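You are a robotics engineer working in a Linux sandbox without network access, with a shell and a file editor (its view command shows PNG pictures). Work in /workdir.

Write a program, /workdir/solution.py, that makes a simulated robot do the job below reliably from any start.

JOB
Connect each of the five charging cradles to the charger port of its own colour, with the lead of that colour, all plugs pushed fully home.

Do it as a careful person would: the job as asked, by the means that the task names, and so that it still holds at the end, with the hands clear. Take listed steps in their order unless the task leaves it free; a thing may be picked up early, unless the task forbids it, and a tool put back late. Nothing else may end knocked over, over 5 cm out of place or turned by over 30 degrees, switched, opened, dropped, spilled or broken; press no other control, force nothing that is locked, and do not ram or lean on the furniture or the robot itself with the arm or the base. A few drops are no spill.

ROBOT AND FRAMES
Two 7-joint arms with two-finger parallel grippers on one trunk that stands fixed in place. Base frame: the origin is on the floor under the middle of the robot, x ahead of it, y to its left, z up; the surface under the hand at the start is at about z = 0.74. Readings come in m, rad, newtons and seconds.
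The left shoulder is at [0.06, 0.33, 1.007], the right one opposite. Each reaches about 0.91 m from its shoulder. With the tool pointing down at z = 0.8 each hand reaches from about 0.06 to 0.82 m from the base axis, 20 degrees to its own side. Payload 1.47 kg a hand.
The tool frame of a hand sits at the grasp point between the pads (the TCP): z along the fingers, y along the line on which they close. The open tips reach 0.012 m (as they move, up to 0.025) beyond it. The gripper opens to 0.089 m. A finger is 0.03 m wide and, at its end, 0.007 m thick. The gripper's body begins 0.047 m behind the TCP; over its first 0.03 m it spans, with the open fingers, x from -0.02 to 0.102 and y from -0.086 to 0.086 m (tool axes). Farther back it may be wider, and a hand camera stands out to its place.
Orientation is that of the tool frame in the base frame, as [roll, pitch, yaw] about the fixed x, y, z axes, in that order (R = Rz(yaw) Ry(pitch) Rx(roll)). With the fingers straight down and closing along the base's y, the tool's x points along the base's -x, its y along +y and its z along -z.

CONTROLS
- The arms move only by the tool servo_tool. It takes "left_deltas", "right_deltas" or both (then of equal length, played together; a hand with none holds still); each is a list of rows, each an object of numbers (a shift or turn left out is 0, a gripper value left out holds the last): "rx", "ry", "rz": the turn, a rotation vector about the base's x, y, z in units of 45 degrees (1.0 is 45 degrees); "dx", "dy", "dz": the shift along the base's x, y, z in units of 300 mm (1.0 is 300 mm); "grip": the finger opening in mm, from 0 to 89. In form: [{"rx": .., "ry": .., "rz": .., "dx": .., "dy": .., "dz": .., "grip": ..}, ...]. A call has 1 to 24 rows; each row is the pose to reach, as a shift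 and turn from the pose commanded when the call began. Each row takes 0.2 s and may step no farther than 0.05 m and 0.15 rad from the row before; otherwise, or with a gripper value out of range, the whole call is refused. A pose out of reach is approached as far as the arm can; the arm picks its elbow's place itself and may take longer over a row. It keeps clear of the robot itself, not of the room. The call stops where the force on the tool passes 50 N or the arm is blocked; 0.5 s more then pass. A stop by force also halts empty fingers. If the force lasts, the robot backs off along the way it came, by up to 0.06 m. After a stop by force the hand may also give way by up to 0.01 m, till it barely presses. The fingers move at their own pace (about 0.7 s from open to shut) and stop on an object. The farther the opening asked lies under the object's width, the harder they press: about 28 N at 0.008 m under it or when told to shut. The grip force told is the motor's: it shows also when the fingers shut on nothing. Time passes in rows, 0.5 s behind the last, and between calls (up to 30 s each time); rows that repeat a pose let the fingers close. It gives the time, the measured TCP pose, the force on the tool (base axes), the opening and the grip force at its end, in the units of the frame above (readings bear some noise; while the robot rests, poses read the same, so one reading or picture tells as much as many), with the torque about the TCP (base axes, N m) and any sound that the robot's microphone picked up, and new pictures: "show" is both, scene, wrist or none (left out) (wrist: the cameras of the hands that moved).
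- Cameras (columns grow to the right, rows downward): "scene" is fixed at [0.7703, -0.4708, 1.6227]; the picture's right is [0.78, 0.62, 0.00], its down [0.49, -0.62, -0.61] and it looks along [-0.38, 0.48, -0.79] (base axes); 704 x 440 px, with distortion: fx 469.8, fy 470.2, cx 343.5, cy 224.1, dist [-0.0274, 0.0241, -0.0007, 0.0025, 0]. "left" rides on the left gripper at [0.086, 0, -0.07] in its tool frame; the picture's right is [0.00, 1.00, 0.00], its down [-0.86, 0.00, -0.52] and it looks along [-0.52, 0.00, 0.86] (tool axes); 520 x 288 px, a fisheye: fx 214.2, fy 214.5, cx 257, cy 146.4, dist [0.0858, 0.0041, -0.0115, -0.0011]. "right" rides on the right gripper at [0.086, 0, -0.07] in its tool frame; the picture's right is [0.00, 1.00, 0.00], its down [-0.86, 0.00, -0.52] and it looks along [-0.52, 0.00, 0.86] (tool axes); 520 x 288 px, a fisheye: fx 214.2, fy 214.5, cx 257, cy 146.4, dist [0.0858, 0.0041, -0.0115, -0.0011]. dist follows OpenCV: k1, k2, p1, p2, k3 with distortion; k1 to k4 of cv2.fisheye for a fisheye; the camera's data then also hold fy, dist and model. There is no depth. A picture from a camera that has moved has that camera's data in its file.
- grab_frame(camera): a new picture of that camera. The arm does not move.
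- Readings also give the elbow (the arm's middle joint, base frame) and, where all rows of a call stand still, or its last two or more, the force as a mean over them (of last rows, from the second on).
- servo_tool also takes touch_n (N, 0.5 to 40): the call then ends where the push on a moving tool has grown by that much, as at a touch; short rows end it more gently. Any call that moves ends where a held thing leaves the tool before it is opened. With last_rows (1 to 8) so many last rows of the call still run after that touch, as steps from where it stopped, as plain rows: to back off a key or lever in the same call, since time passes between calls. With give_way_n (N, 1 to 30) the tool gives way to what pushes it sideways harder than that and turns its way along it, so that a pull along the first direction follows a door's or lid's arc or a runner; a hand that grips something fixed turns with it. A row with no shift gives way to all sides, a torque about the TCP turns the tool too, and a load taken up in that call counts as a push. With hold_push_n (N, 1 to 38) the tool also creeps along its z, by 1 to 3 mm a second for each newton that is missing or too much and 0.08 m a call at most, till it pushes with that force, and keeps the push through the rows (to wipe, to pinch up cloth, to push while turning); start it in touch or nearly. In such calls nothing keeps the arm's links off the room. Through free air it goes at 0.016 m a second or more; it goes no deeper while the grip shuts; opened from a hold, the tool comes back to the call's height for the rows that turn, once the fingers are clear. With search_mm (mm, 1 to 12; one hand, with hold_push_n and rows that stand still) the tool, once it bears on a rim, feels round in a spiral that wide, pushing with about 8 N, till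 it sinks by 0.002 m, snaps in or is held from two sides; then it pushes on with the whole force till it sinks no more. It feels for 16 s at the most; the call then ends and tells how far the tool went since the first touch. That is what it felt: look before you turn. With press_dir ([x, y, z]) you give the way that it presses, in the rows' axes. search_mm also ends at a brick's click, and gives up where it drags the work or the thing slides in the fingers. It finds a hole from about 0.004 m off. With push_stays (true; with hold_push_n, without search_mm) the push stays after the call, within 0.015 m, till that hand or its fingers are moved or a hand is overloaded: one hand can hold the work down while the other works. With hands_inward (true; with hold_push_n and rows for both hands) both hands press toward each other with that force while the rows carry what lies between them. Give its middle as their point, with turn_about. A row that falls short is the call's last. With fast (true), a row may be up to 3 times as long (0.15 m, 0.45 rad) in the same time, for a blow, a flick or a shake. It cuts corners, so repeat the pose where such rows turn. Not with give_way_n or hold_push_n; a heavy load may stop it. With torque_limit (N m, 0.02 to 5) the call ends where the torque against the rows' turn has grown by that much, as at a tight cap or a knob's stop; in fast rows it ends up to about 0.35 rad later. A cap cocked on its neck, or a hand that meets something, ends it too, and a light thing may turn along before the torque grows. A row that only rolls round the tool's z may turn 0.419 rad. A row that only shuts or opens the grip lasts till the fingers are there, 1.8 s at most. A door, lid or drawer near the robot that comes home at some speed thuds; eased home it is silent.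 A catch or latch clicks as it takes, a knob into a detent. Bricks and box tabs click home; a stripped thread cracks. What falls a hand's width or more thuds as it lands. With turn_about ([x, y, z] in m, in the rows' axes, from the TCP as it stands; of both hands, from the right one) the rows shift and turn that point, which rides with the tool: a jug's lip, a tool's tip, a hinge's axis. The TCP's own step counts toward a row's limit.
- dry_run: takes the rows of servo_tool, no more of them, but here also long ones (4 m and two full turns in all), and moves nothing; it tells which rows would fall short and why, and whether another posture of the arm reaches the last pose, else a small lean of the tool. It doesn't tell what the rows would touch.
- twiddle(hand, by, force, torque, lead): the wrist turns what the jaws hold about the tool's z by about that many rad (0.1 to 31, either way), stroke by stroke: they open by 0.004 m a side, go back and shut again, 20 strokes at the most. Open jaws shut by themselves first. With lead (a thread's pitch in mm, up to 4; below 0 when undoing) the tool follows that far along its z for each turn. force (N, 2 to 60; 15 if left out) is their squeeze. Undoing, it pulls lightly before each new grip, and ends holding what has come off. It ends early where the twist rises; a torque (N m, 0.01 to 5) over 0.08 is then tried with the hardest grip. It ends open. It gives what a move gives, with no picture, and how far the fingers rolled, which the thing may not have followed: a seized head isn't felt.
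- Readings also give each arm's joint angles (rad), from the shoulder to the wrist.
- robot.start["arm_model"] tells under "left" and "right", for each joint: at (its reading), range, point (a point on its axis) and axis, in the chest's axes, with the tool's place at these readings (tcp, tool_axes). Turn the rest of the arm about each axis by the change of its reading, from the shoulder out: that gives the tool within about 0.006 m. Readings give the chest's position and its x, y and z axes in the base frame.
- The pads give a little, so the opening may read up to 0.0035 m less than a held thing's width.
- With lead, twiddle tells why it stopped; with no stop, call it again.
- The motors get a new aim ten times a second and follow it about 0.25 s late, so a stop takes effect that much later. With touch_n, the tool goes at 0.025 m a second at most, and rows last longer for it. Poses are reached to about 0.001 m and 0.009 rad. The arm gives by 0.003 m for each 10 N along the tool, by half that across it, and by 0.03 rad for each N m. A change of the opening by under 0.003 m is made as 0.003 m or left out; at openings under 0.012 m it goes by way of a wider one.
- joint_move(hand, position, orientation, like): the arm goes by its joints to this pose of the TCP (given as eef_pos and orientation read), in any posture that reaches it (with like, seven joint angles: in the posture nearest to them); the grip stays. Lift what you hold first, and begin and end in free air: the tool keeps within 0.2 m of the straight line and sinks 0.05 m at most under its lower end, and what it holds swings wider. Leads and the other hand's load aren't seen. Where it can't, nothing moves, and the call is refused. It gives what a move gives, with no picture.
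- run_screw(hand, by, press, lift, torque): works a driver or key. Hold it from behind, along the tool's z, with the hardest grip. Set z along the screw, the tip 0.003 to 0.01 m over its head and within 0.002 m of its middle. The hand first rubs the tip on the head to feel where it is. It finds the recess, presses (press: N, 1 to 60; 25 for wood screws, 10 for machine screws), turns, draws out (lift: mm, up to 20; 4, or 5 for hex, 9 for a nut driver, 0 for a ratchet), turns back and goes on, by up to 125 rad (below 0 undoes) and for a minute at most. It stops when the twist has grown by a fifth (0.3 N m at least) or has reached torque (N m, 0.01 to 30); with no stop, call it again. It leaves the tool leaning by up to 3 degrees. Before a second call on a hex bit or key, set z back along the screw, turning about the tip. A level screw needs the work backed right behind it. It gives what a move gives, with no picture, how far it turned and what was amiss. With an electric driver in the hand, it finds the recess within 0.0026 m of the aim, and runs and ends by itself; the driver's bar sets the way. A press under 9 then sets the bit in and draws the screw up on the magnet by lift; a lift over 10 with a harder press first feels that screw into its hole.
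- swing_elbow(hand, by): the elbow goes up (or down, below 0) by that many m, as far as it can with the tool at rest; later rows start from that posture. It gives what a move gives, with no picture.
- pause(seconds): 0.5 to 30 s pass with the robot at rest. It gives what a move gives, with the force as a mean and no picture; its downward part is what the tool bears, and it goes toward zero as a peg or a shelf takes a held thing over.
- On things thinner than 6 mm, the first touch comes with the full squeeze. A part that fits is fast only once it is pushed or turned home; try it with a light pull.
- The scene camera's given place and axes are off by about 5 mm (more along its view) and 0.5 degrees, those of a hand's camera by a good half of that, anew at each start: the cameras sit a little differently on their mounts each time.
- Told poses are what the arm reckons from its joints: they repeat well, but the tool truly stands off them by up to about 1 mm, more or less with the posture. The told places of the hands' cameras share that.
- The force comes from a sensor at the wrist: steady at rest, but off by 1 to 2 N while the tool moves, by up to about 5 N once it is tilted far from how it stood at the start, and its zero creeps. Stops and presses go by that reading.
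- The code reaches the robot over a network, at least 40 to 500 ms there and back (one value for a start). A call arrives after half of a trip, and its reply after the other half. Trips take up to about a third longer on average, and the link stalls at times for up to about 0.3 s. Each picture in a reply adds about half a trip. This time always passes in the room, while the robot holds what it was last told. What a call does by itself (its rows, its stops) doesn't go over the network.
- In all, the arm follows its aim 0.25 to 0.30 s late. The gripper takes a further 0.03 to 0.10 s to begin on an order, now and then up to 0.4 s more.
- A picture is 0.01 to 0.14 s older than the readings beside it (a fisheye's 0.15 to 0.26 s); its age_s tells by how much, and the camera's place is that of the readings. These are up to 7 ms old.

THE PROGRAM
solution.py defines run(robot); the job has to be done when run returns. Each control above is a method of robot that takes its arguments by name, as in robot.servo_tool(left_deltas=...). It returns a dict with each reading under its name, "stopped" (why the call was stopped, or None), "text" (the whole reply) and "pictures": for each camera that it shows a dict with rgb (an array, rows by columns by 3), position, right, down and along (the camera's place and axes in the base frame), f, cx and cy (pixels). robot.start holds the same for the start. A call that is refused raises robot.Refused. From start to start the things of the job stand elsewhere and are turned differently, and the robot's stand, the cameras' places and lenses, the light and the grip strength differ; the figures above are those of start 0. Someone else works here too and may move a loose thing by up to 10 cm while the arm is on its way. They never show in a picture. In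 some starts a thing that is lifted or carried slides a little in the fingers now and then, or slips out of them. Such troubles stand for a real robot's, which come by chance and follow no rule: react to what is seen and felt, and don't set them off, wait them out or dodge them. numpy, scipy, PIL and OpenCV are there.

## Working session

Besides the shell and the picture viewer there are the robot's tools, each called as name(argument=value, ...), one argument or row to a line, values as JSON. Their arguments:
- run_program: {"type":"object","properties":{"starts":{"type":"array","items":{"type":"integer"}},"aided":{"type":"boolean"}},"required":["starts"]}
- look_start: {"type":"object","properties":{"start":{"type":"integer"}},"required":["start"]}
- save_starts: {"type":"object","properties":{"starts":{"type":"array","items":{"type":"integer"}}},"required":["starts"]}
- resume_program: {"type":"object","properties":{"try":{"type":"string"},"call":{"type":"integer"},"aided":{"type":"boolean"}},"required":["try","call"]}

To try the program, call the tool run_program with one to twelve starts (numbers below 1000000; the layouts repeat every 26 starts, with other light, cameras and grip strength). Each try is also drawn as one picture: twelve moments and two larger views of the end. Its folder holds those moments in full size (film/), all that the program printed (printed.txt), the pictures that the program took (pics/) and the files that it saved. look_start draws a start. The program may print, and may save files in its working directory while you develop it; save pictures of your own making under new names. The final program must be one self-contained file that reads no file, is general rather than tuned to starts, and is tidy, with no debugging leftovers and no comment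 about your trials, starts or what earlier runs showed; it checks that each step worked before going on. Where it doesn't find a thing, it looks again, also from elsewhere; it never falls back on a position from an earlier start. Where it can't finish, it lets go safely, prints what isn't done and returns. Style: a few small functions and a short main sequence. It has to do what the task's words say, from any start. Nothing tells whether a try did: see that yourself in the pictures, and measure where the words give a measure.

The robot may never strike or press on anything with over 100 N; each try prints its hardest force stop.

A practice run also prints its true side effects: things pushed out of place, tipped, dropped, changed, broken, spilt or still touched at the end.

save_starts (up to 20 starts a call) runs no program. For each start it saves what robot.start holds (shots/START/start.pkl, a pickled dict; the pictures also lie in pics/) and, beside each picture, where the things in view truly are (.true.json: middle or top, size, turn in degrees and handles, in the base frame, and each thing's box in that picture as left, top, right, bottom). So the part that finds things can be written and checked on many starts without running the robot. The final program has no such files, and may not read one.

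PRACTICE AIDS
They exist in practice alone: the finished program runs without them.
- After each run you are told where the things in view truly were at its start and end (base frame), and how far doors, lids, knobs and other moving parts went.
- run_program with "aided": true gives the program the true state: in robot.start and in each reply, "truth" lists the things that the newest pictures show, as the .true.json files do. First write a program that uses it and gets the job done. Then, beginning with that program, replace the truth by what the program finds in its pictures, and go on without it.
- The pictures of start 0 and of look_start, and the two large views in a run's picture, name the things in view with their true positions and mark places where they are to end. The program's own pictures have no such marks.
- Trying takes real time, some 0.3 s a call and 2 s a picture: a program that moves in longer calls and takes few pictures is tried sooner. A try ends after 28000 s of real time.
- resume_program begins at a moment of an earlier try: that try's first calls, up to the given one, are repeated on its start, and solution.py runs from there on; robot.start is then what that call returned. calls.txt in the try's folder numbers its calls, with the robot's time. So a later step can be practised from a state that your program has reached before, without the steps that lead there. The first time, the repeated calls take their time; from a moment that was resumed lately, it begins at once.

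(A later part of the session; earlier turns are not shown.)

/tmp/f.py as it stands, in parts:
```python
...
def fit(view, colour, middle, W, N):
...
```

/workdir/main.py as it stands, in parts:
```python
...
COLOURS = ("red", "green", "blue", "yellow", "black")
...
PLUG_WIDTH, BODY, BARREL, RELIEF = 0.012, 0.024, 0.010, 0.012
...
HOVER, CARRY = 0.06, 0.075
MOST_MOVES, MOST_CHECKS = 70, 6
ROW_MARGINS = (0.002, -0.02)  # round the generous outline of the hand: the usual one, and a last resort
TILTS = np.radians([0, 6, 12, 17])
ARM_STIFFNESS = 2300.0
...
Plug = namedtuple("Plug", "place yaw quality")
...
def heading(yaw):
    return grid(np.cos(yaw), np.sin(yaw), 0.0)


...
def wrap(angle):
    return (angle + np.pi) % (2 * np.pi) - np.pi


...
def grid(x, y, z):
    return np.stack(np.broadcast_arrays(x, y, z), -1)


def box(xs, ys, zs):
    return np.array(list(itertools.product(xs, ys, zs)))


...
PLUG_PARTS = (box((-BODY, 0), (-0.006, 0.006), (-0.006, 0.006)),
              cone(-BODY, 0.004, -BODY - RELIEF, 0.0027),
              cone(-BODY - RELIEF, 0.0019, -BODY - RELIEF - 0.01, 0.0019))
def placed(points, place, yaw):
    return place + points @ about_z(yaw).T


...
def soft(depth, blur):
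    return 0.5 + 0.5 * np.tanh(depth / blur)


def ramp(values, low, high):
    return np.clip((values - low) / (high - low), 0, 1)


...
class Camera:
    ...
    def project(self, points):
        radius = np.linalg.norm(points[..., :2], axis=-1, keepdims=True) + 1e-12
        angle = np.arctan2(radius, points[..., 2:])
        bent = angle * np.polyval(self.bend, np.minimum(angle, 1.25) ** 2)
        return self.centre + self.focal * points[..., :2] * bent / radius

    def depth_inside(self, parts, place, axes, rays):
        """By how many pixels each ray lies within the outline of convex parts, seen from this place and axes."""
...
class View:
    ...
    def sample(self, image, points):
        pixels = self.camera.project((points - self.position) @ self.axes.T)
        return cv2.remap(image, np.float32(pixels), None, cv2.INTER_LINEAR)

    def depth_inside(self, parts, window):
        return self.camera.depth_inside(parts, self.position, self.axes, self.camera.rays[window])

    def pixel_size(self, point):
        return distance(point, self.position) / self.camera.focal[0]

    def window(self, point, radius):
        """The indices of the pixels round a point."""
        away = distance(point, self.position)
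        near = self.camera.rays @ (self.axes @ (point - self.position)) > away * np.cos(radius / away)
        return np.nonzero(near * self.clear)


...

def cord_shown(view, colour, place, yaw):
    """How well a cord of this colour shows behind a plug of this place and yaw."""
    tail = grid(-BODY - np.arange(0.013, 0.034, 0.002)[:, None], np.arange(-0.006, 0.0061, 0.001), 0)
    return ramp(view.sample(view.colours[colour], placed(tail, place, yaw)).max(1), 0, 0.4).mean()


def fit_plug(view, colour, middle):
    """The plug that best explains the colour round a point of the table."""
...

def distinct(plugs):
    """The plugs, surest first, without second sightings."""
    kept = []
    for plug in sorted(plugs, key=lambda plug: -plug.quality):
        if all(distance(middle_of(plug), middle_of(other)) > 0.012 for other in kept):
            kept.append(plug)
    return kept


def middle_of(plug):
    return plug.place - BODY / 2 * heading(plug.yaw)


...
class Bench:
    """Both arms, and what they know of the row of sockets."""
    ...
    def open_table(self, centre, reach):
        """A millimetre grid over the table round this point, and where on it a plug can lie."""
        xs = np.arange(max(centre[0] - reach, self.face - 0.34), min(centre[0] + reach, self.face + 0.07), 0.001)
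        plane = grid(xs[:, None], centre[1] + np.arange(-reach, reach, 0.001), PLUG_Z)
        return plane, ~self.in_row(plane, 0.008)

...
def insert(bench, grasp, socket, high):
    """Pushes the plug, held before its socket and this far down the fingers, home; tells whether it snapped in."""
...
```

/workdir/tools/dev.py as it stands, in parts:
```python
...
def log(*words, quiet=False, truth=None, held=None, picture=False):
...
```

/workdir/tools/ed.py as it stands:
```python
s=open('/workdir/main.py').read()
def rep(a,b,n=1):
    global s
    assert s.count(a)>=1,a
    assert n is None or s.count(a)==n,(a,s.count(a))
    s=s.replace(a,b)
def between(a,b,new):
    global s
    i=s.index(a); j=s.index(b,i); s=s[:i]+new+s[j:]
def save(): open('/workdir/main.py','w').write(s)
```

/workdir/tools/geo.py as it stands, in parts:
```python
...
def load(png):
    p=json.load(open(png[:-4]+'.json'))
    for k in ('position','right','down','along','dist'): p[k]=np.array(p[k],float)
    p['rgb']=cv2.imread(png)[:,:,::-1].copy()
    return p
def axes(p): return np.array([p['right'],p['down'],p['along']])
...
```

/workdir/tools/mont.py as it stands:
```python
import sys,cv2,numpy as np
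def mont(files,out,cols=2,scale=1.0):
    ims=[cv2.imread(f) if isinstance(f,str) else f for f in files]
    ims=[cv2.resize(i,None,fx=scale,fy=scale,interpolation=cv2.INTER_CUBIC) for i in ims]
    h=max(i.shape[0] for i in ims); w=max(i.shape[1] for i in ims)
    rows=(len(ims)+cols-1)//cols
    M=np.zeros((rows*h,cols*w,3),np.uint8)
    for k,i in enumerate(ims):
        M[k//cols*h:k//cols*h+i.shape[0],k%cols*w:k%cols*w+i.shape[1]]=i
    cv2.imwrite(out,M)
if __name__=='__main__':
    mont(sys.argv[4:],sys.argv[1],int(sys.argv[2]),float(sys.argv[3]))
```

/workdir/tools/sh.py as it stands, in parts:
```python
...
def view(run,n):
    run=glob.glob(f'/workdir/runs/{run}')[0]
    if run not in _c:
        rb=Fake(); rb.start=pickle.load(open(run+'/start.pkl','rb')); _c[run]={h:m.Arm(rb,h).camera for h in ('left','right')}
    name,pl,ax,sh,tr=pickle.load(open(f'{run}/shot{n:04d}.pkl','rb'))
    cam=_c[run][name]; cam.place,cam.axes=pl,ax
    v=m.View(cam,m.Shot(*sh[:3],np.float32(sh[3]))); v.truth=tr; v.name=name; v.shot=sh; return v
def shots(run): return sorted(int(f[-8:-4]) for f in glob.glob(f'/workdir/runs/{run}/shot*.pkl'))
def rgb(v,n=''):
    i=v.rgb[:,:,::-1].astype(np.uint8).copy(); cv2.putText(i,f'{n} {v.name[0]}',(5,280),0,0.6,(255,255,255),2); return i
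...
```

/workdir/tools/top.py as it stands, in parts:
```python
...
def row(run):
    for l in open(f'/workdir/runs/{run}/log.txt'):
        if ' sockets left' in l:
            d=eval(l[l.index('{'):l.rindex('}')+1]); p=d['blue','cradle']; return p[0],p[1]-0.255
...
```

View /workdir/v/a.png

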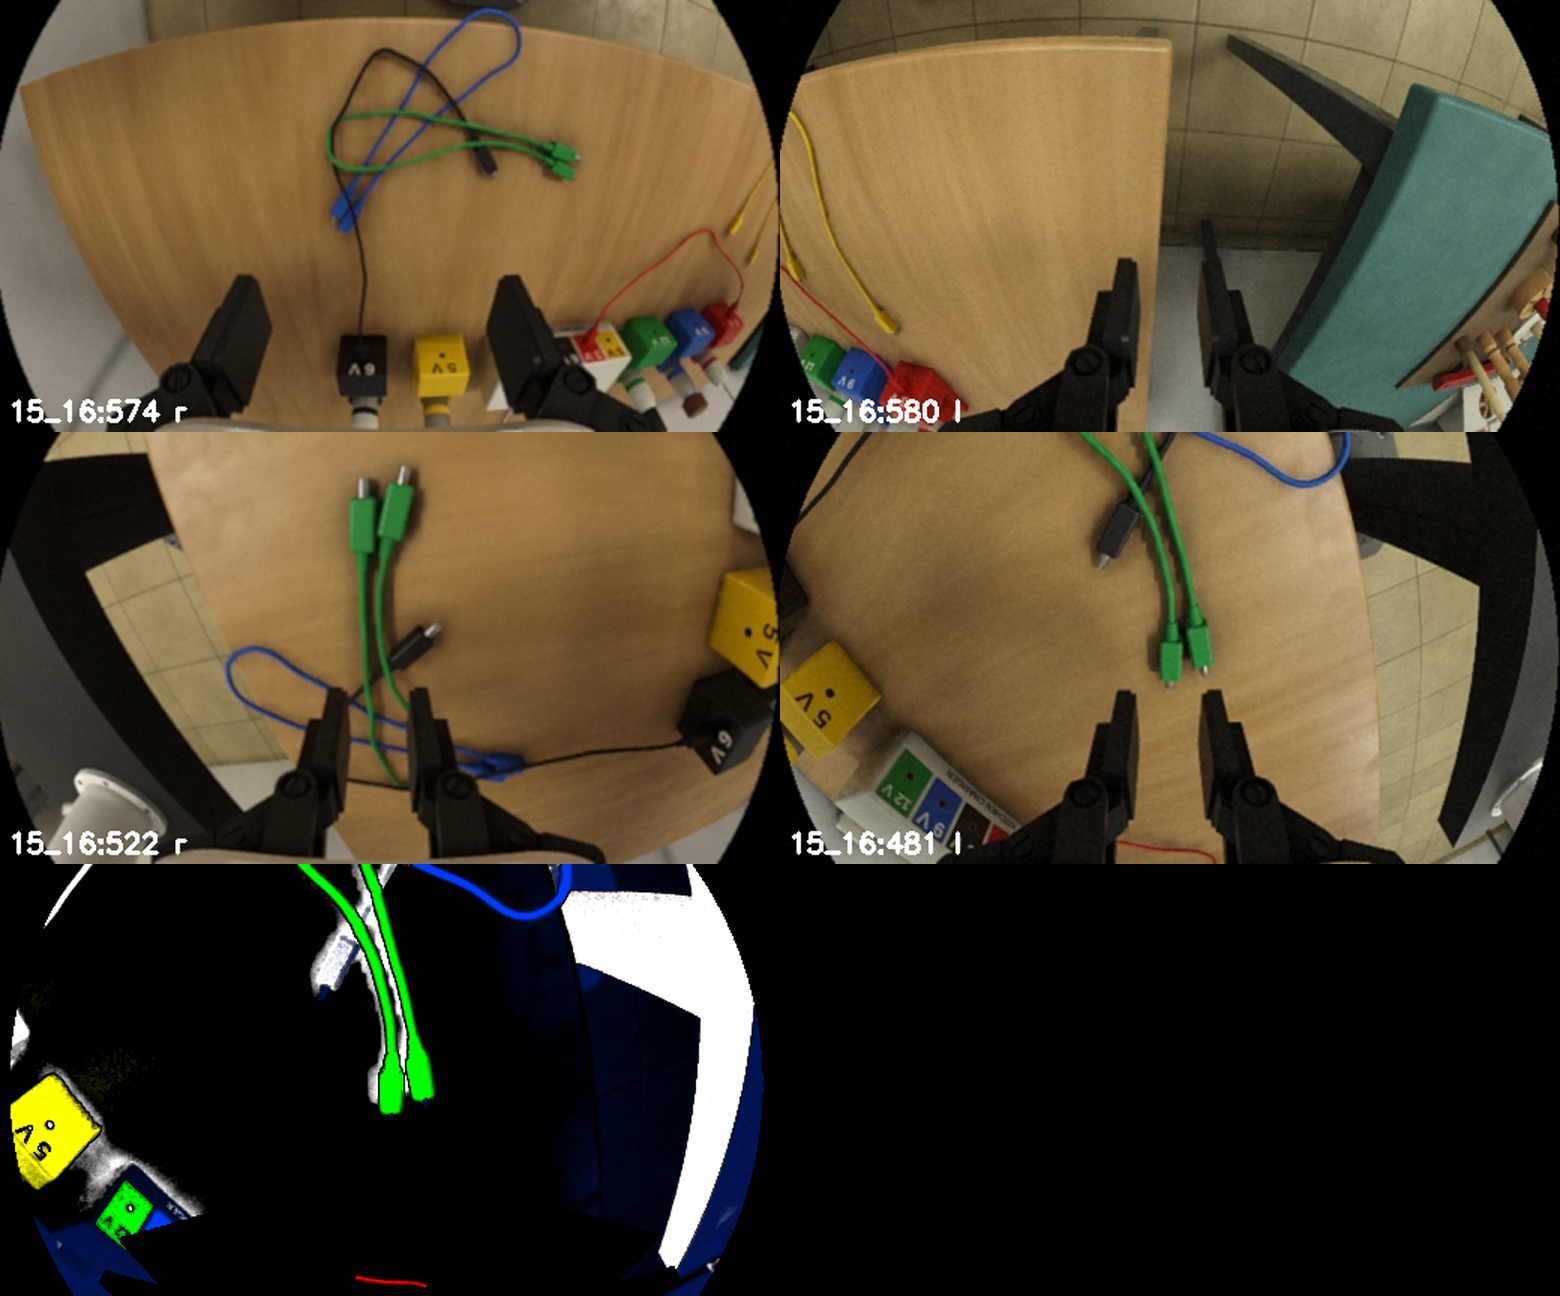

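```bash
cd /workdir && cat > tools/cands.py <<'EOF'
import sys,time,os; sys.path.insert(0,'/workdir/tools')
os.environ['OMP_NUM_THREADS']='1'
from sh import *
from top import row
cv2.setNumThreads(1)
# every candidate of every saved look, with its pose; labels from the truth
def cands(view,colour,ground):
    plane,open_part=ground
    shown=view.sample(view.colours[colour],plane)
    blobs=cv2.GaussianBlur(shown,(0,0),4.5)-0.6*cv2.GaussianBlur(shown,(0,0),14)
    peaks=np.argwhere((blobs==cv2.dilate(blobs,np.ones((17,17))))&(blobs>0.28)&open_part)
    peaks=sorted(map(tuple,peaks),key=lambda at:-blobs[at])[:6]
    return [(m.fit_plug(view,colour,plane[at]),blobs[at]) for at in peaks]
def bench_of(run):
    face,c=row(run); b=m.Bench.__new__(m.Bench); b.face,b.middle,b.yaw=face,c,0
    b.sockets={0:np.array([face,c-.255,0]),1:np.array([face,c+.35,0])}; return b
if __name__=='__main__':
    part=int(sys.argv[1]); out=[]
    runs=[os.path.basename(p) for a in ('013','014','015') for p in sorted(glob.glob(f'/workdir/runs/{a}*'))][part::2]
    for run in runs:
        b=bench_of(run); seen=set()
        first=min(int(l.split()[1][1:]) for l in open(f'/workdir/runs/{run}/log.txt') if ' sockets right' in l)
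        for n in shots(run):
            if n<=first: continue
            name,pl,ax,sh,tr=pickle.load(open(f'/workdir/runs/{run}/shot{n:04d}.pkl','rb'))
            T=[t for t in tr or [] if t['name'].endswith('plug')]
            close=sh[0][2]<0.87
            todo=[]
            for col in m.COLOURS:
                L=[t for t in T if t['name'].startswith(col) and t['centre'][2]<0.765]
                if not L: continue
                if close and min(np.linalg.norm(np.array(t['centre'])[:2]-sh[0][:2]) for t in L)>0.08: continue
                key=(col,tuple(np.round(sh[0]/0.03)),tuple(sorted(tuple(np.round(np.array(t['centre'])[:2]/0.008)) for t in L)))
                if key not in seen: seen.add(key); todo.append((col,L))
            if not todo: continue
            v=view(run,n)
            for col,L in todo:
                g=b.open_table(v.shot[0] if close else v.position,0.08 if close else 0.4)
                out.append((run,n,col,close,[(tuple(p),bl) for p,bl in cands(v,col,g)],L))
        print(run,len(out),flush=True)
        pickle.dump(out,open(f'/workdir/tools/cands{part}.pkl','wb'))
EOF
(python tools/cands.py 0 > /tmp/c0.txt 2>&1 & python tools/cands.py 1 > /tmp/c1.txt 2>&1; wait); tail -3 /tmp/c0.txt /tmp/c1.txt
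```

```text
Still running in the background as job /tmp/bash_jobs.1000/e92e015bcda7 (pid 4965).
```

```bash
cat /tmp/c0.txt /tmp/c1.txt; cd /workdir; ls runs | tr '\n' ' '
```

```text
013_start1 92
013_start2 153
013_start4 242
013_start7 290
014_start0 396
014_start10 463
014_start12 611
014_start14 672
014_start2 732
014_start5 777
Traceback (most recent call last):
  File "/workdir/tools/cands.py", line 21, in <module>
    b=bench_of(run); seen=set()
  File "/workdir/tools/cands.py", line 15, in bench_of
    face,c=row(run); b=m.Bench.__new__(m.Bench); b.face,b.middle,b.yaw=face,c,0
    ^^^^^^
TypeError: cannot unpack non-iterable NoneType object
003_start0 004_start0 005_start0 006_start0 007_start0 007_start1 007_start2 007_start3 007_start4 007_start5 007_start6 007_start7 007_start8 008_start0 009_start0 009_start2 010_start2 011_start2 012_start0 012_start1 012_start2 012_start3 012_start4 012_start6 012_start7 012_start9 013_start1 013_start12 013_start2 013_start3 013_start4 013_start6 013_start7 013_start9 014_start0 014_start1 014_start10 014_start11 014_start12 014_start13 014_start14 014_start15 014_start2 014_start4 014_start5 014_start8 015_start12 015_start16 015_start17 015_start18 015_start19 015_start20 015_start21 015_start22 015_start23 015_start24 015_start25 015_start4 
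```

```bash
cd /workdir && cat /tmp/c0.txt | tail -3; sed -i "s|\[part::2\]|[slice(*{0:(0,None,2),1:(1,None,4),2:(3,None,4)}[part])]|; s|        b=bench_of(run); seen=set()|        if row(run) is None: continue\n        b=bench_of(run); seen=set()|" tools/cands.py && (python tools/cands.py 1 > /tmp/c1.txt 2>&1 & python tools/cands.py 2 > /tmp/c2.txt 2>&1; wait); tail -n 3 /tmp/c1.txt /tmp/c2.txt
```

```text
015_start21 1185
015_start23 1230
015_start25 1272
==> /tmp/c1.txt <==
015_start16 518
015_start20 589
015_start24 646

==> /tmp/c2.txt <==
015_start18 300
015_start22 355
015_start4 443
```

```bash
cd /workdir && cat > tools/feats.py <<'EOF'
import sys,os; sys.path.insert(0,'/workdir/tools')
os.environ['OMP_NUM_THREADS']='1'
from sh import *
cv2.setNumThreads(1)
def feats(v,col,p):
    mid=m.middle_of(p); window=v.window(mid,0.04)
    shown=m.ramp(v.colours[col][window],0,0.8)
    seen=1-np.max([v.colours[o][window] for o in m.COLOURS if o not in (col,'black')],0)
    inside=v.depth_inside([m.placed(part,p.place,p.yaw) for part in m.PLUG_PARTS],window)
    bodyin=v.depth_inside([m.placed(m.PLUG_PARTS[0],p.place,p.yaw)],window)
    px=v.pixel_size(mid)
    body,rim=inside>0,(inside<-1)&(inside>-1-0.003/px)
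    fill=shown[body].sum()/max(seen[body].sum(),m.BODY*m.PLUG_WIDTH/px**2)
    core=bodyin>1
    f=dict(fill=fill,rim=shown[rim].sum()/max(rim.sum(),1),px=px*1000,cord=m.cord_shown(v,col,p.place,p.yaw),
           core=shown[core].sum()/max(seen[core].sum(),1),
           raw=v.colours[col][window][core].sum()/max(seen[core].sum(),1),covered=1-seen[body].mean() if body.any() else 1)
    ahead=v.depth_inside([m.placed(m.box((0.002,0.014),(-0.005,0.005),(-0.005,-0.003)),p.place,p.yaw)],window)
    nose=(ahead>0)&(inside<-1)
    f['nose']=shown[nose].sum()/max(nose.sum(),1); f['nosen']=nose.sum()
    ah=m.placed(m.grid(np.arange(0.008,0.022,0.002)[:,None],np.arange(-.006,.0061,.001),-0.004),p.place,p.yaw)
    f['cont']=m.ramp(v.sample(v.colours[col],ah).max(1),0,0.6).mean()
    ring=m.placed(m.grid(0.035*np.cos(np.arange(40)*np.pi/20)[:,None]-0.012,0.035*np.sin(np.arange(40)*np.pi/20)[:,None],-0.006),p.place,p.yaw)
    rg=v.sample(v.rgb,ring)[:,0]; cl=v.sample(v.clear,ring)[:,0]>0.9
    f['wood']=((rg[:,0]>=1.3*rg[:,2])&(rg[:,0]>=1.15*rg[:,1]))[cl].mean() if cl.any() else 0
    b=m.placed(m.grid(np.arange(0.003,0.009,0.001)[:,None],np.arange(-.002,.0021,.001),0.001),p.place,p.yaw)
    bb=v.sample(v.rgb,b).reshape(-1,3); f['grey']=(bb[:,2]/(bb[:,0]+1)).mean()/np.median((rg[:,2]/(rg[:,0]+1))[cl] if cl.any() else 1)
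    return f
if __name__=='__main__':
    D=[x for k in range(3) for x in pickle.load(open(f'/workdir/tools/cands{k}.pkl','rb'))]
    part=int(sys.argv[1]); out=[]; last=None
    runs=sorted({x[0] for x in D})[part::2]
    for run,n,col,close,C,L in D:
        if run not in runs: continue
        if last!=(run,n): v=view(run,n); last=run,n
        for p,bl in C:
            p=m.Plug(*p)
            if p.quality<0.15: continue
            t=min(L,key=lambda t:np.linalg.norm((np.array(t['centre'])-m.middle_of(p))[:2]))
            e=np.linalg.norm((np.array(t['centre'])-m.middle_of(p))[:2])
            out.append(dict(run=run,n=n,col=col,close=close,p=tuple(p),e=e,q=p.quality,blob=bl,dyaw=abs(m.wrap(p.yaw-np.radians(t['yaw']+90))),**feats(v,col,p)))
    pickle.dump(out,open(f'/workdir/tools/feats{part}.pkl','wb')); print(len(out))
EOF
(python tools/feats.py 0 & python tools/feats.py 1; wait)
```

```text
3043
3029
```

```bash
cd /workdir && cat > tools/fan.py <<'EOF'
import pickle,numpy as np
np.set_printoptions(suppress=True,linewidth=200,precision=2)
F=[x for k in range(2) for x in pickle.load(open(f'/workdir/tools/feats{k}.pkl','rb'))]
A={k:np.array([x[k] for x in F]) for k in F[0] if k!='p'}
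A['x']=np.array([x['p'][0][0] for x in F]);A['y']=np.array([x['p'][0][1] for x in F])
true=(A['e']<0.008); false=A['e']>0.02; blk=A['col']=='black'
if __name__=='__main__':
  for close in (False,True):
    for b in (False,True):
        S=(A['close']==close)&(blk==b)
        print('close',close,'black',b,'true',(S&true).sum(),'false',(S&false).sum(),'false q>.5',(S&false&(A['q']>.5)).sum(), 'true q<.5',(S&true&(A['q']<.5)).sum())
        for k in 'q fill rim core raw nose cont cord wood grey blob px'.split():
            fs=S&false&(A['q']>.45)
            print('  %5s T'%k,np.percentile(A[k][S&true],[0.5,2,10,50,90,98,99.5]),' F',np.percentile(A[k][fs],[2,10,50,90,98]) if fs.any() else '')
EOF
python tools/fan.py
```

```text
close False black False true 2038 false 1820 false q>.5 79 true q<.5 64
      q T [0.35 0.45 0.64 0.84 0.9  0.92 0.93]  F [0.45 0.46 0.5  0.58 0.63]
   fill T [0.53 0.61 0.74 0.89 0.96 0.98 0.99]  F [0.51 0.52 0.61 0.75 0.84]
    rim T [0.   0.01 0.02 0.05 0.12 0.43 0.57]  F [0.04 0.06 0.11 0.24 0.31]
   core T [0.64 0.75 0.88 0.99 1.   1.   1.  ]  F [0.5  0.53 0.66 0.85 0.93]
    raw T [0.56 0.67 0.82 0.96 1.   1.   1.  ]  F [0.42 0.46 0.57 0.78 0.87]
   nose T [0.   0.   0.   0.02 0.12 0.31 0.67]  F [0.   0.   0.15 0.65 1.  ]
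   cont T [0.   0.   0.   0.07 0.42 0.7  0.86]  F [0.   0.   0.75 1.   1.  ]
   cord T [0.   0.43 0.87 1.   1.   1.   1.  ]  F [0.73 1.   1.   1.   1.  ]
   wood T [0.72 0.78 0.89 0.97 1.   1.   1.  ]  F [0.5  0.74 0.9  1.   1.  ]
   grey T [0.48 0.57 0.72 1.26 2.01 3.23 4.35]  F [0.   0.25 0.86 1.6  2.67]
   blob T [0.31 0.43 0.64 0.69 0.73 0.74 0.74]  F [0.28 0.3  0.37 0.53 0.57]
     px T [1.1  1.15 1.38 1.7  2.13 2.35 2.41]  F [1.12 1.23 1.54 2.06 2.34]
close False black True true 250 false 524 false q>.5 38 true q<.5 2
      q T [0.5  0.57 0.72 0.85 0.89 0.91 0.92]  F [0.45 0.47 0.51 0.82 0.96]
   fill T [0.63 0.68 0.8  0.91 0.96 0.97 0.97]  F [0.5  0.53 0.59 0.98 0.99]
    rim T [0.02 0.02 0.03 0.05 0.14 0.23 0.31]  F [0.   0.03 0.07 0.16 0.28]
   core T [0.7  0.72 0.88 1.   1.   1.   1.01]  F [0.49 0.51 0.63 1.   1.  ]
    raw T [0.66 0.68 0.83 0.99 1.   1.   1.  ]  F [0.43 0.45 0.55 1.   1.  ]
   nose T [0.   0.   0.   0.07 0.23 0.34 0.49]  F [0.   0.   0.02 0.43 0.53]
   cont T [0.   0.01 0.03 0.15 0.56 0.77 0.9 ]  F [0.   0.   0.18 1.   1.  ]
   cord T [0.36 0.69 1.   1.   1.   1.   1.  ]  F [0. 0. 1. 1. 1.]
   wood T [0.75 0.78 0.89 1.   1.   1.   1.  ]  F [0.48 0.58 0.88 0.97 1.  ]
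   grey T [0.72 0.85 0.99 1.35 1.65 1.84 1.87]  F [0.   0.73 1.11 5.32 7.73]
   blob T [0.44 0.46 0.58 0.7  0.73 0.74 0.74]  F [0.3  0.33 0.42 0.73 0.75]
     px T [1.14 1.23 1.48 1.67 2.32 2.45 2.54]  F [1.12 1.22 1.62 1.97 2.36]
close True black False true 682 false 495 false q>.5 17 true q<.5 5
      q T [0.45 0.65 0.83 0.9  0.93 0.95 0.95]  F [0.45 0.45 0.47 0.57 0.6 ]
   fill T [0.66 0.79 0.9  0.96 0.98 0.99 0.99]  F [0.5  0.52 0.61 0.77 0.81]
    rim T [0.01 0.03 0.04 0.06 0.1  0.24 0.35]  F [0.04 0.05 0.09 0.24 0.31]
   core T [0.79 0.88 0.96 0.99 1.   1.   1.  ]  F [0.37 0.41 0.56 0.77 0.86]
    raw T [0.73 0.83 0.94 0.98 1.   1.   1.  ]  F [0.35 0.38 0.52 0.73 0.8 ]
   nose T [0.   0.   0.   0.04 0.15 0.22 0.32]  F [0.   0.   0.15 0.68 0.91]
   cont T [0.   0.   0.   0.16 0.33 0.47 0.62]  F [0.   0.   0.62 1.   1.  ]
   cord T [0.26 0.47 1.   1.   1.   1.   1.  ]  F [1. 1. 1. 1. 1.]
   wood T [0.75 0.81 0.93 0.97 1.   1.   1.  ]  F [0.72 0.82 0.95 1.   1.  ]
   grey T [0.58 0.8  0.94 1.37 2.57 3.22 3.9 ]  F [0.   0.   0.4  1.44 2.68]
   blob T [0.46 0.56 0.65 0.68 0.71 0.74 0.75]  F [0.28 0.29 0.33 0.5  0.54]
     px T [0.73 0.75 0.81 0.84 0.9  1.   1.07]  F [0.67 0.7  0.74 0.86 0.93]
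close True black True true 115 false 40 false q>.5 7 true q<.5 1
      q T [0.52 0.59 0.74 0.85 0.89 0.91 0.92]  F [0.45 0.46 0.51 0.59 0.67]
   fill T [0.64 0.75 0.88 0.92 0.97 0.98 0.98]  F [0.5  0.53 0.61 0.68 0.73]
    rim T [0.03 0.03 0.04 0.07 0.2  0.23 0.28]  F [0.04 0.04 0.06 0.1  0.14]
   core T [0.69 0.8  0.91 0.95 0.99 1.   1.  ]  F [0.41 0.44 0.58 0.71 0.75]
    raw T [0.65 0.77 0.89 0.93 0.98 0.99 0.99]  F [0.39 0.39 0.52 0.68 0.72]
   nose T [0.   0.   0.01 0.06 0.24 0.35 0.59]  F [0.   0.   0.   0.3  0.34]
   cont T [0.   0.   0.11 0.23 0.42 0.67 0.74]  F [0. 0. 0. 1. 1.]
   cord T [0.37 0.67 1.   1.   1.   1.   1.  ]  F [0.91 1.   1.   1.   1.  ]
   wood T [0.79 0.83 0.94 1.   1.   1.   1.  ]  F [0.86 0.95 0.97 1.   1.  ]
   grey T [1.02 1.06 1.21 1.44 1.59 1.66 1.79]  F [0.   0.   0.   1.63 5.4 ]
   blob T [0.39 0.45 0.55 0.68 0.71 0.73 0.74]  F [0.29 0.3  0.38 0.46 0.56]
     px T [0.75 0.79 0.82 0.85 0.89 0.91 0.98]  F [0.69 0.69 0.72 0.76 0.95]
```

```bash
cd /workdir && cat > tools/fan2.py <<'EOF'
from fan import *
from scipy.optimize import minimize
ok=abs(A['y'])<0.56
print('true y range',A['y'][true].min(),A['y'][true].max(),'x',A['x'][true].min())
S=(true|false)&ok
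def auc(s):
    t=np.sort(s[true&ok]); f=s[false&ok]
    out=[]
    for p in (0.5,1,2,5): th=np.percentile(t,p); out.append('%.2f:%d'%(th,(f>th).sum()))
    return ' '.join(out)+'  maxF '+str(np.sort(f)[[-1,-3,-10,-30]])
for ks in (['q'],['core'],['raw'],['core','rim'],['raw','rim'],['raw','nose'],['raw','cont'],['raw','cont','rim'],['core','nose','rim'],['raw','nose','rim'],['raw','cont','rim','cord'],['raw','cont','rim','cord','wood'],['raw','fill','nose','cont','rim','cord','wood','blob','covered']):
    X=np.stack([A[k] for k in ks]+[np.ones(len(F))],1); y=true*2.-1
    w=minimize(lambda w:np.logaddexp(0,-y[S]*(X[S]@w)).sum()+0.001*w@w,np.zeros(X.shape[1])).x
    s=X[:,:-1]@w[:-1]/w[0]
    print(ks,w/w[0],'|',auc(s))
EOF
cd tools && python fan2.py
```

```text
true y range -0.4754674331596686 0.5289626501037462 x 0.35869365270623216
['q'] [ 1.   -0.55] | 0.36:1145 0.41:605 0.48:176 0.59:27  maxF [0.69 0.66 0.63 0.58]
['core'] [ 1.   -0.78] | 0.67:314 0.72:244 0.75:212 0.83:170  maxF [1. 1. 1. 1.]
['raw'] [ 1.   -0.72] | 0.62:261 0.65:231 0.69:205 0.78:164  maxF [1. 1. 1. 1.]
['core', 'rim'] [ 1.   -0.54 -0.68] | 0.57:293 0.62:135 0.67:63 0.76:18  maxF [0.95 0.81 0.77 0.73]
['raw', 'rim'] [ 1.   -0.65 -0.61] | 0.51:162 0.55:113 0.60:60 0.69:11  maxF [0.78 0.72 0.7  0.65]
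['raw', 'nose'] [ 1.   -0.51 -0.66] | 0.43:524 0.55:195 0.63:145 0.73:117  maxF [1.   0.99 0.99 0.88]
['raw', 'cont'] [ 1.   -0.29 -0.64] | 0.50:264 0.56:199 0.63:157 0.72:109  maxF [1.   1.   1.   0.95]
['raw', 'cont', 'rim'] [ 1.   -0.13 -0.63 -0.56] | 0.47:198 0.52:63 0.57:23 0.67:8  maxF [0.78 0.71 0.65 0.57]
['core', 'nose', 'rim'] [ 1.   -0.12 -0.5  -0.67] | 0.56:265 0.60:121 0.66:50 0.75:13  maxF [0.96 0.78 0.77 0.69]
['raw', 'nose', 'rim'] [ 1.   -0.12 -0.6  -0.59] | 0.51:149 0.54:92 0.59:43 0.69:9  maxF [0.78 0.71 0.67 0.62]
['raw', 'cont', 'rim', 'cord'] [ 1.   -0.12 -0.62 -0.09 -0.49] | 0.41:138 0.45:61 0.50:27 0.59:9  maxF [0.69 0.62 0.58 0.49]
['raw', 'cont', 'rim', 'cord', 'wood'] [ 1.   -0.1  -0.58 -0.11  0.29 -0.75] | 0.68:116 0.71:62 0.77:21 0.86:5  maxF [0.95 0.89 0.82 0.74]
['raw', 'fill', 'nose', 'cont', 'rim', 'cord', 'wood', 'blob', 'covered'] [ 1.    0.56  0.11 -0.23 -1.29 -0.26  0.51  1.17 -0.37 -1.61] | 1.51:66 1.60:20 1.70:9 1.89:0  maxF [1.87 1.75 1.69 1.57]
```

```bash
cd /workdir/tools && cat > fan3.py <<'EOF'
from fan import *
from sh import *
ok=abs(A['y'])<0.56
s=A['raw']-0.6*A['rim']-0.15*A['cont']
def crop(i):
    x=F[i]; v=view(x['run'],x['n']); p=m.Plug(*x['p']); c=v.camera.project((m.middle_of(p)-v.position)@v.axes.T); r=int(0.05/v.pixel_size(m.middle_of(p)))
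    k=190/(2*r); M=np.array([[k,0,95-k*c[0]],[0,k,95-k*c[1]]]); im=cv2.warpAffine(v.rgb[:,:,::-1].astype(np.uint8),M,(190,190),flags=cv2.INTER_CUBIC)
    for q,cl in ((p.place,(255,255,255)),(p.place-0.024*m.heading(p.yaw),(255,0,255))):
        u=M@[*v.camera.project((q-v.position)@v.axes.T),1]; cv2.circle(im,tuple(int(a) for a in u),2,cl,-1)
    cv2.putText(im,'%s_%s:%d %s'%(x['run'][1:3],x['run'][9:],x['n'],x['col'][:3]),(2,12),0,0.42,(255,255,255),1)
    cv2.putText(im,'s%.2f w%.2f r%.2f c%.1f'%(s[i],x['raw'],x['rim'],x['cont']),(2,185),0,0.42,(255,255,255),1)
    return im
def pick(idx,k):
    out=[];seen=set()
    for i in idx:
        key=(F[i]['run'],F[i]['col'],round(A['x'][i]/0.05),round(A['y'][i]/0.05))
        if key not in seen: seen.add(key); out.append(i)
    return out[:k]
T=pick([i for i in np.argsort(s) if true[i] and ok[i]],24); Fa=pick([i for i in np.argsort(-s) if false[i] and ok[i]],16)
mont([crop(i) for i in T+Fa],'/workdir/v/a.png',8,1)
EOF
python fan3.py
```

```text
(no output)
```

View /workdir/v/a.png

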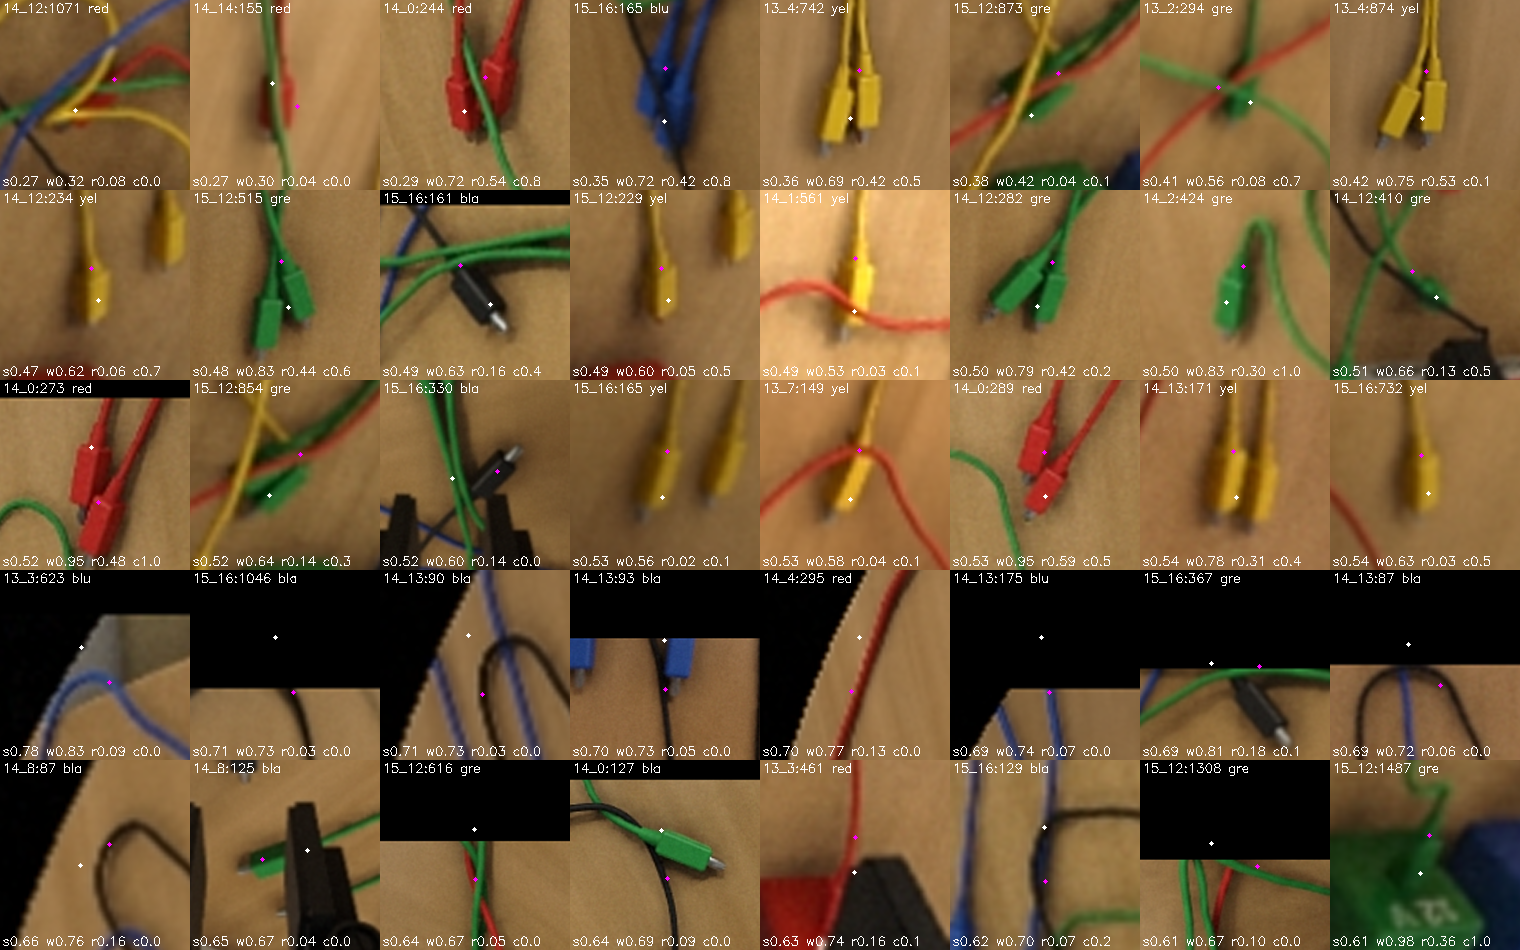

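```bash
cd /workdir && cp main.py tools/main_v3.py && cat > /tmp/e1.py <<'EOF'
import sys; sys.path.insert(0,'/workdir/tools')
from ed import *
import ed
between('def cord_shown(','def distinct(','''def cord_shown(view, colour, place, yaw, ahead=-BODY - 0.023):
    """How well a cord of this colour shows in line with a plug of this place and yaw: behind it, or this far ahead."""
    strip = grid(ahead + np.arange(-0.009, 0.0091, 0.002)[:, None], np.arange(-0.006, 0.0061, 0.001), -0.002)
    return ramp(view.sample(view.colours[colour], placed(strip, place, yaw)).max(1), 0, 0.4).mean()


def fit_plugs(view, colour, middle):
    """The plug that best explains the colour round a point of the table, and two more if it seems to be a pair."""
    def pose(state):
        return middle + [state[0] / 1000, state[1] / 1000, 0] + 0.013 * heading(state[2] / 10), state[2] / 10

    def depth(state, parts=PLUG_PARTS):
        return view.depth_inside([placed(part, *pose(state)) for part in parts], window)

    def misfit(state, blur):
        return (soft(depth(state), blur) - shown) * seen

    def best_fit(offset):
        starts = [np.array([*offset[:2], 10 * yaw]) for yaw in np.pi + np.arange(24) * np.pi / 12]
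        costs = np.array([np.sum(misfit(state, 1.5) ** 2) for state in starts])
        dips = [i for i in np.argsort(costs) if costs[i] <= min(costs[i - 1], costs[(i + 1) % len(costs)])][:4]
        fits = [least_squares(misfit, starts[i], args=(1.0,), max_nfev=15, ftol=1e-4) for i in {*dips, dips[0] - 12}]
        return min(fits, key=lambda fit: fit.cost - 4e-5 / pixel ** 2 * cord_shown(view, colour, *pose(fit.x))).x

    def spill(state):
        rim = abs(depth(state) + 1 + 0.0015 / pixel) < 0.0015 / pixel
        return shown[rim].sum() / max(rim.sum(), 1)

    def quality(state):
        body = depth(state, PLUG_PARTS[:1]) > 0.7
        filled = shown[body].sum() / max(seen[body].sum(), 0.7 * BODY * PLUG_WIDTH / pixel ** 2)
        return filled - 0.6 * spill(state) - 0.15 * cord_shown(view, colour, *pose(state), 0.017)

    window, pixel = view.window(middle, 0.045), view.pixel_size(middle)
    shown = ramp(view.colours[colour][window], 0, 0.8)
    seen = 1 - np.max([view.colours[other][window] for other in COLOURS if other not in (colour, "black")], 0)
    states = [best_fit(np.zeros(2))]
    if spill(states[0]) > 0.17 and quality(states[0]) > 0.3:
        states += [best_fit(states[0] + 10 * heading(states[0][2] / 10 + turn)) for turn in (-1.1, 1.1)]
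    return [Plug(pose(state)[0], wrap(pose(state)[1]), quality(state)) for state in states]


def find_plugs(view, colour, ground):
    """Plugs of a colour that lie on the open part of this ground."""
    plane, open_part = ground
    shown = view.sample(view.colours[colour], plane)
    blobs = cv2.GaussianBlur(shown, (0, 0), 4.5) - 0.6 * cv2.GaussianBlur(shown, (0, 0), 14)
    peaks = np.argwhere((blobs == cv2.dilate(blobs, np.ones((17, 17)))) & (blobs > 0.28) & open_part)
    peaks = sorted(map(tuple, peaks), key=lambda at: -blobs[at])[:5]
    return distinct([plug for at in peaks for plug in fit_plugs(view, colour, plane[at]) if plug.quality > LEAST_QUALITY])


''')
rep('middle_of(other)) > 0.012 for','middle_of(other)) > 0.01 for')
rep('MOST_MOVES, MOST_CHECKS = 70, 6\n','MOST_MOVES, MOST_CHECKS = 70, 6\nLEAST_QUALITY, SURE_QUALITY = 0.55, 0.72\n')
save()
EOF
python /tmp/e1.py && cat > tools/hard.py <<'EOF'
import sys,os; sys.path.insert(0,'/workdir/tools')
os.environ['OMP_NUM_THREADS']='1'
from sh import *
from cands import bench_of
cv2.setNumThreads(1)
# refit the hard cases (and a sample of the easy ones) with the present main.py
D=[x for k in range(3) for x in pickle.load(open(f'/workdir/tools/cands{k}.pkl','rb'))]
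def err(p,L): return min(np.linalg.norm((np.array(t['centre'])-(p.place-0.013*m.heading(p.yaw)))[:2]) for t in L)
def hard(x):
    run,n,col,close,C,L=x; P=[m.Plug(*p) for p,_ in C]
    return any((err(p,L)<0.02 and (p.quality<0.66 or err(p,L)>0.006)) or (err(p,L)>0.02 and p.quality>0.5) for p in P)
H=[x for i,x in enumerate(D) if hard(x) or i%25==0]
if __name__=='__main__':
    part=int(sys.argv[1]); out=[]; m.LEAST_QUALITY=0.2
    for x in H[part::2]:
        run,n,col,close,C,L=x; v=view(run,n); b=bench_of(run)
        g=b.open_table(v.shot[0] if close else v.position,0.08 if close else 0.4)
        out.append((*x,[tuple(p) for p in m.find_plugs(v,col,g)]))
    pickle.dump(out,open(f'/workdir/tools/hard{part}.pkl','wb')); print(len(out))
EOF
cat > tools/hardres.py <<'EOF'
from hard import *
R=[x for k in range(2) for x in pickle.load(open(f'/workdir/tools/hard{k}.pkl','rb'))]
def stats(get,ths):
    for th in ths:
        o={}
        for x in R:
            run,n,col,close,C,L,N=x; P=m.distinct([p for p in get(x) if p.quality>th and abs(p.place[1])<0.56]); c=o.setdefault(close,np.zeros(5,int))
            tol=0.003 if close else 0.007
            E=[err(p,L) for p in P]
            c+=[sum(e<tol for e in E),sum(tol<=e<0.02 for e in E),sum(e>0.02 for e in E),sum(e>0.02 and any(f<tol for f in E[i:]) for i,e in enumerate(E)),1]
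        print(th,'good/off/false/outranking/n  far',o[False],' close',o[True])
if __name__=='__main__':
    print('old'); stats(lambda x:[m.Plug(*p) for p,_ in x[4]],[0.5,0.62])
    print('new'); stats(lambda x:[m.Plug(*p) for p in x[6]],[0.45,0.5,0.55,0.6,0.65,0.7,0.75])
EOF
time (python tools/hard.py 0 & python tools/hard.py 1; wait); cd tools; python hardres.py
```

```text
251
252
old
0.5 good/off/false/outranking/n  far [408  61  99   7 430]  close [78 17 24  1 73]
0.62 good/off/false/outranking/n  far [317  38  10   0 430]  close [72 14  2  0 73]
new
0.45 good/off/false/outranking/n  far [465  91 161   1 430]  close [80 31 20  0 73]
0.5 good/off/false/outranking/n  far [461  86  87   0 430]  close [80 30 14  0 73]
0.55 good/off/false/outranking/n  far [455  81  38   0 430]  close [80 23  6  0 73]
0.6 good/off/false/outranking/n  far [439  67   9   0 430]  close [80 22  4  0 73]
0.65 good/off/false/outranking/n  far [421  57   4   0 430]  close [79 17  1  0 73]
0.7 good/off/false/outranking/n  far [374  44   0   0 430]  close [75 13  1  0 73]
0.75 good/off/false/outranking/n  far [322  38   0   0 430]  close [73 10  0  0 73]
real	5m54.610s
user	11m12.224s
sys	0m3.481s
```

```bash
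cd /workdir/tools && cat > hardview.py <<'EOF'
from hardres import *
o=[]
for x in R:
    run,n,col,close,C,L,N=x; P=[m.Plug(*p) for p in N if p[2]>0.58]
    tol=0.003 if close else 0.009
    bad=[p for p in P if tol<err(p,L)]
    if not bad or close!=(sys.argv[1]=='1'): continue
    v=view(run,n); p=bad[0]; c=v.camera.project((m.middle_of(p)-v.position)@v.axes.T); r=int(0.04/v.pixel_size(m.middle_of(p)))
    k=250/(2*r); M=np.array([[k,0,125-k*c[0]],[0,k,125-k*c[1]]]); im=cv2.warpAffine(v.rgb[:,:,::-1].astype(np.uint8),M,(250,250),flags=cv2.INTER_CUBIC)
    for q in P:
        a,b=[tuple(int(a) for a in M@[*v.camera.project((u-v.position)@v.axes.T),1]) for u in (q.place,q.place-0.024*m.heading(q.yaw))]
        cv2.arrowedLine(im,b,a,(255,0,255) if err(q,L)>tol else (255,255,255),1)
    cv2.putText(im,'%s_%s:%d %s'%(run[1:3],run[9:],n,col[:3]),(2,12),0,0.42,(255,255,255),1)
    cv2.putText(im,' '.join('%.2f/%.0f'%(q.quality,1000*err(q,L)) for q in P),(2,245),0,0.42,(255,255,255),1); o.append(im)
print(len(o)); mont(o[:24],'/workdir/v/a.png',6,1)
EOF
python hardview.py 1
```

```text
25
```

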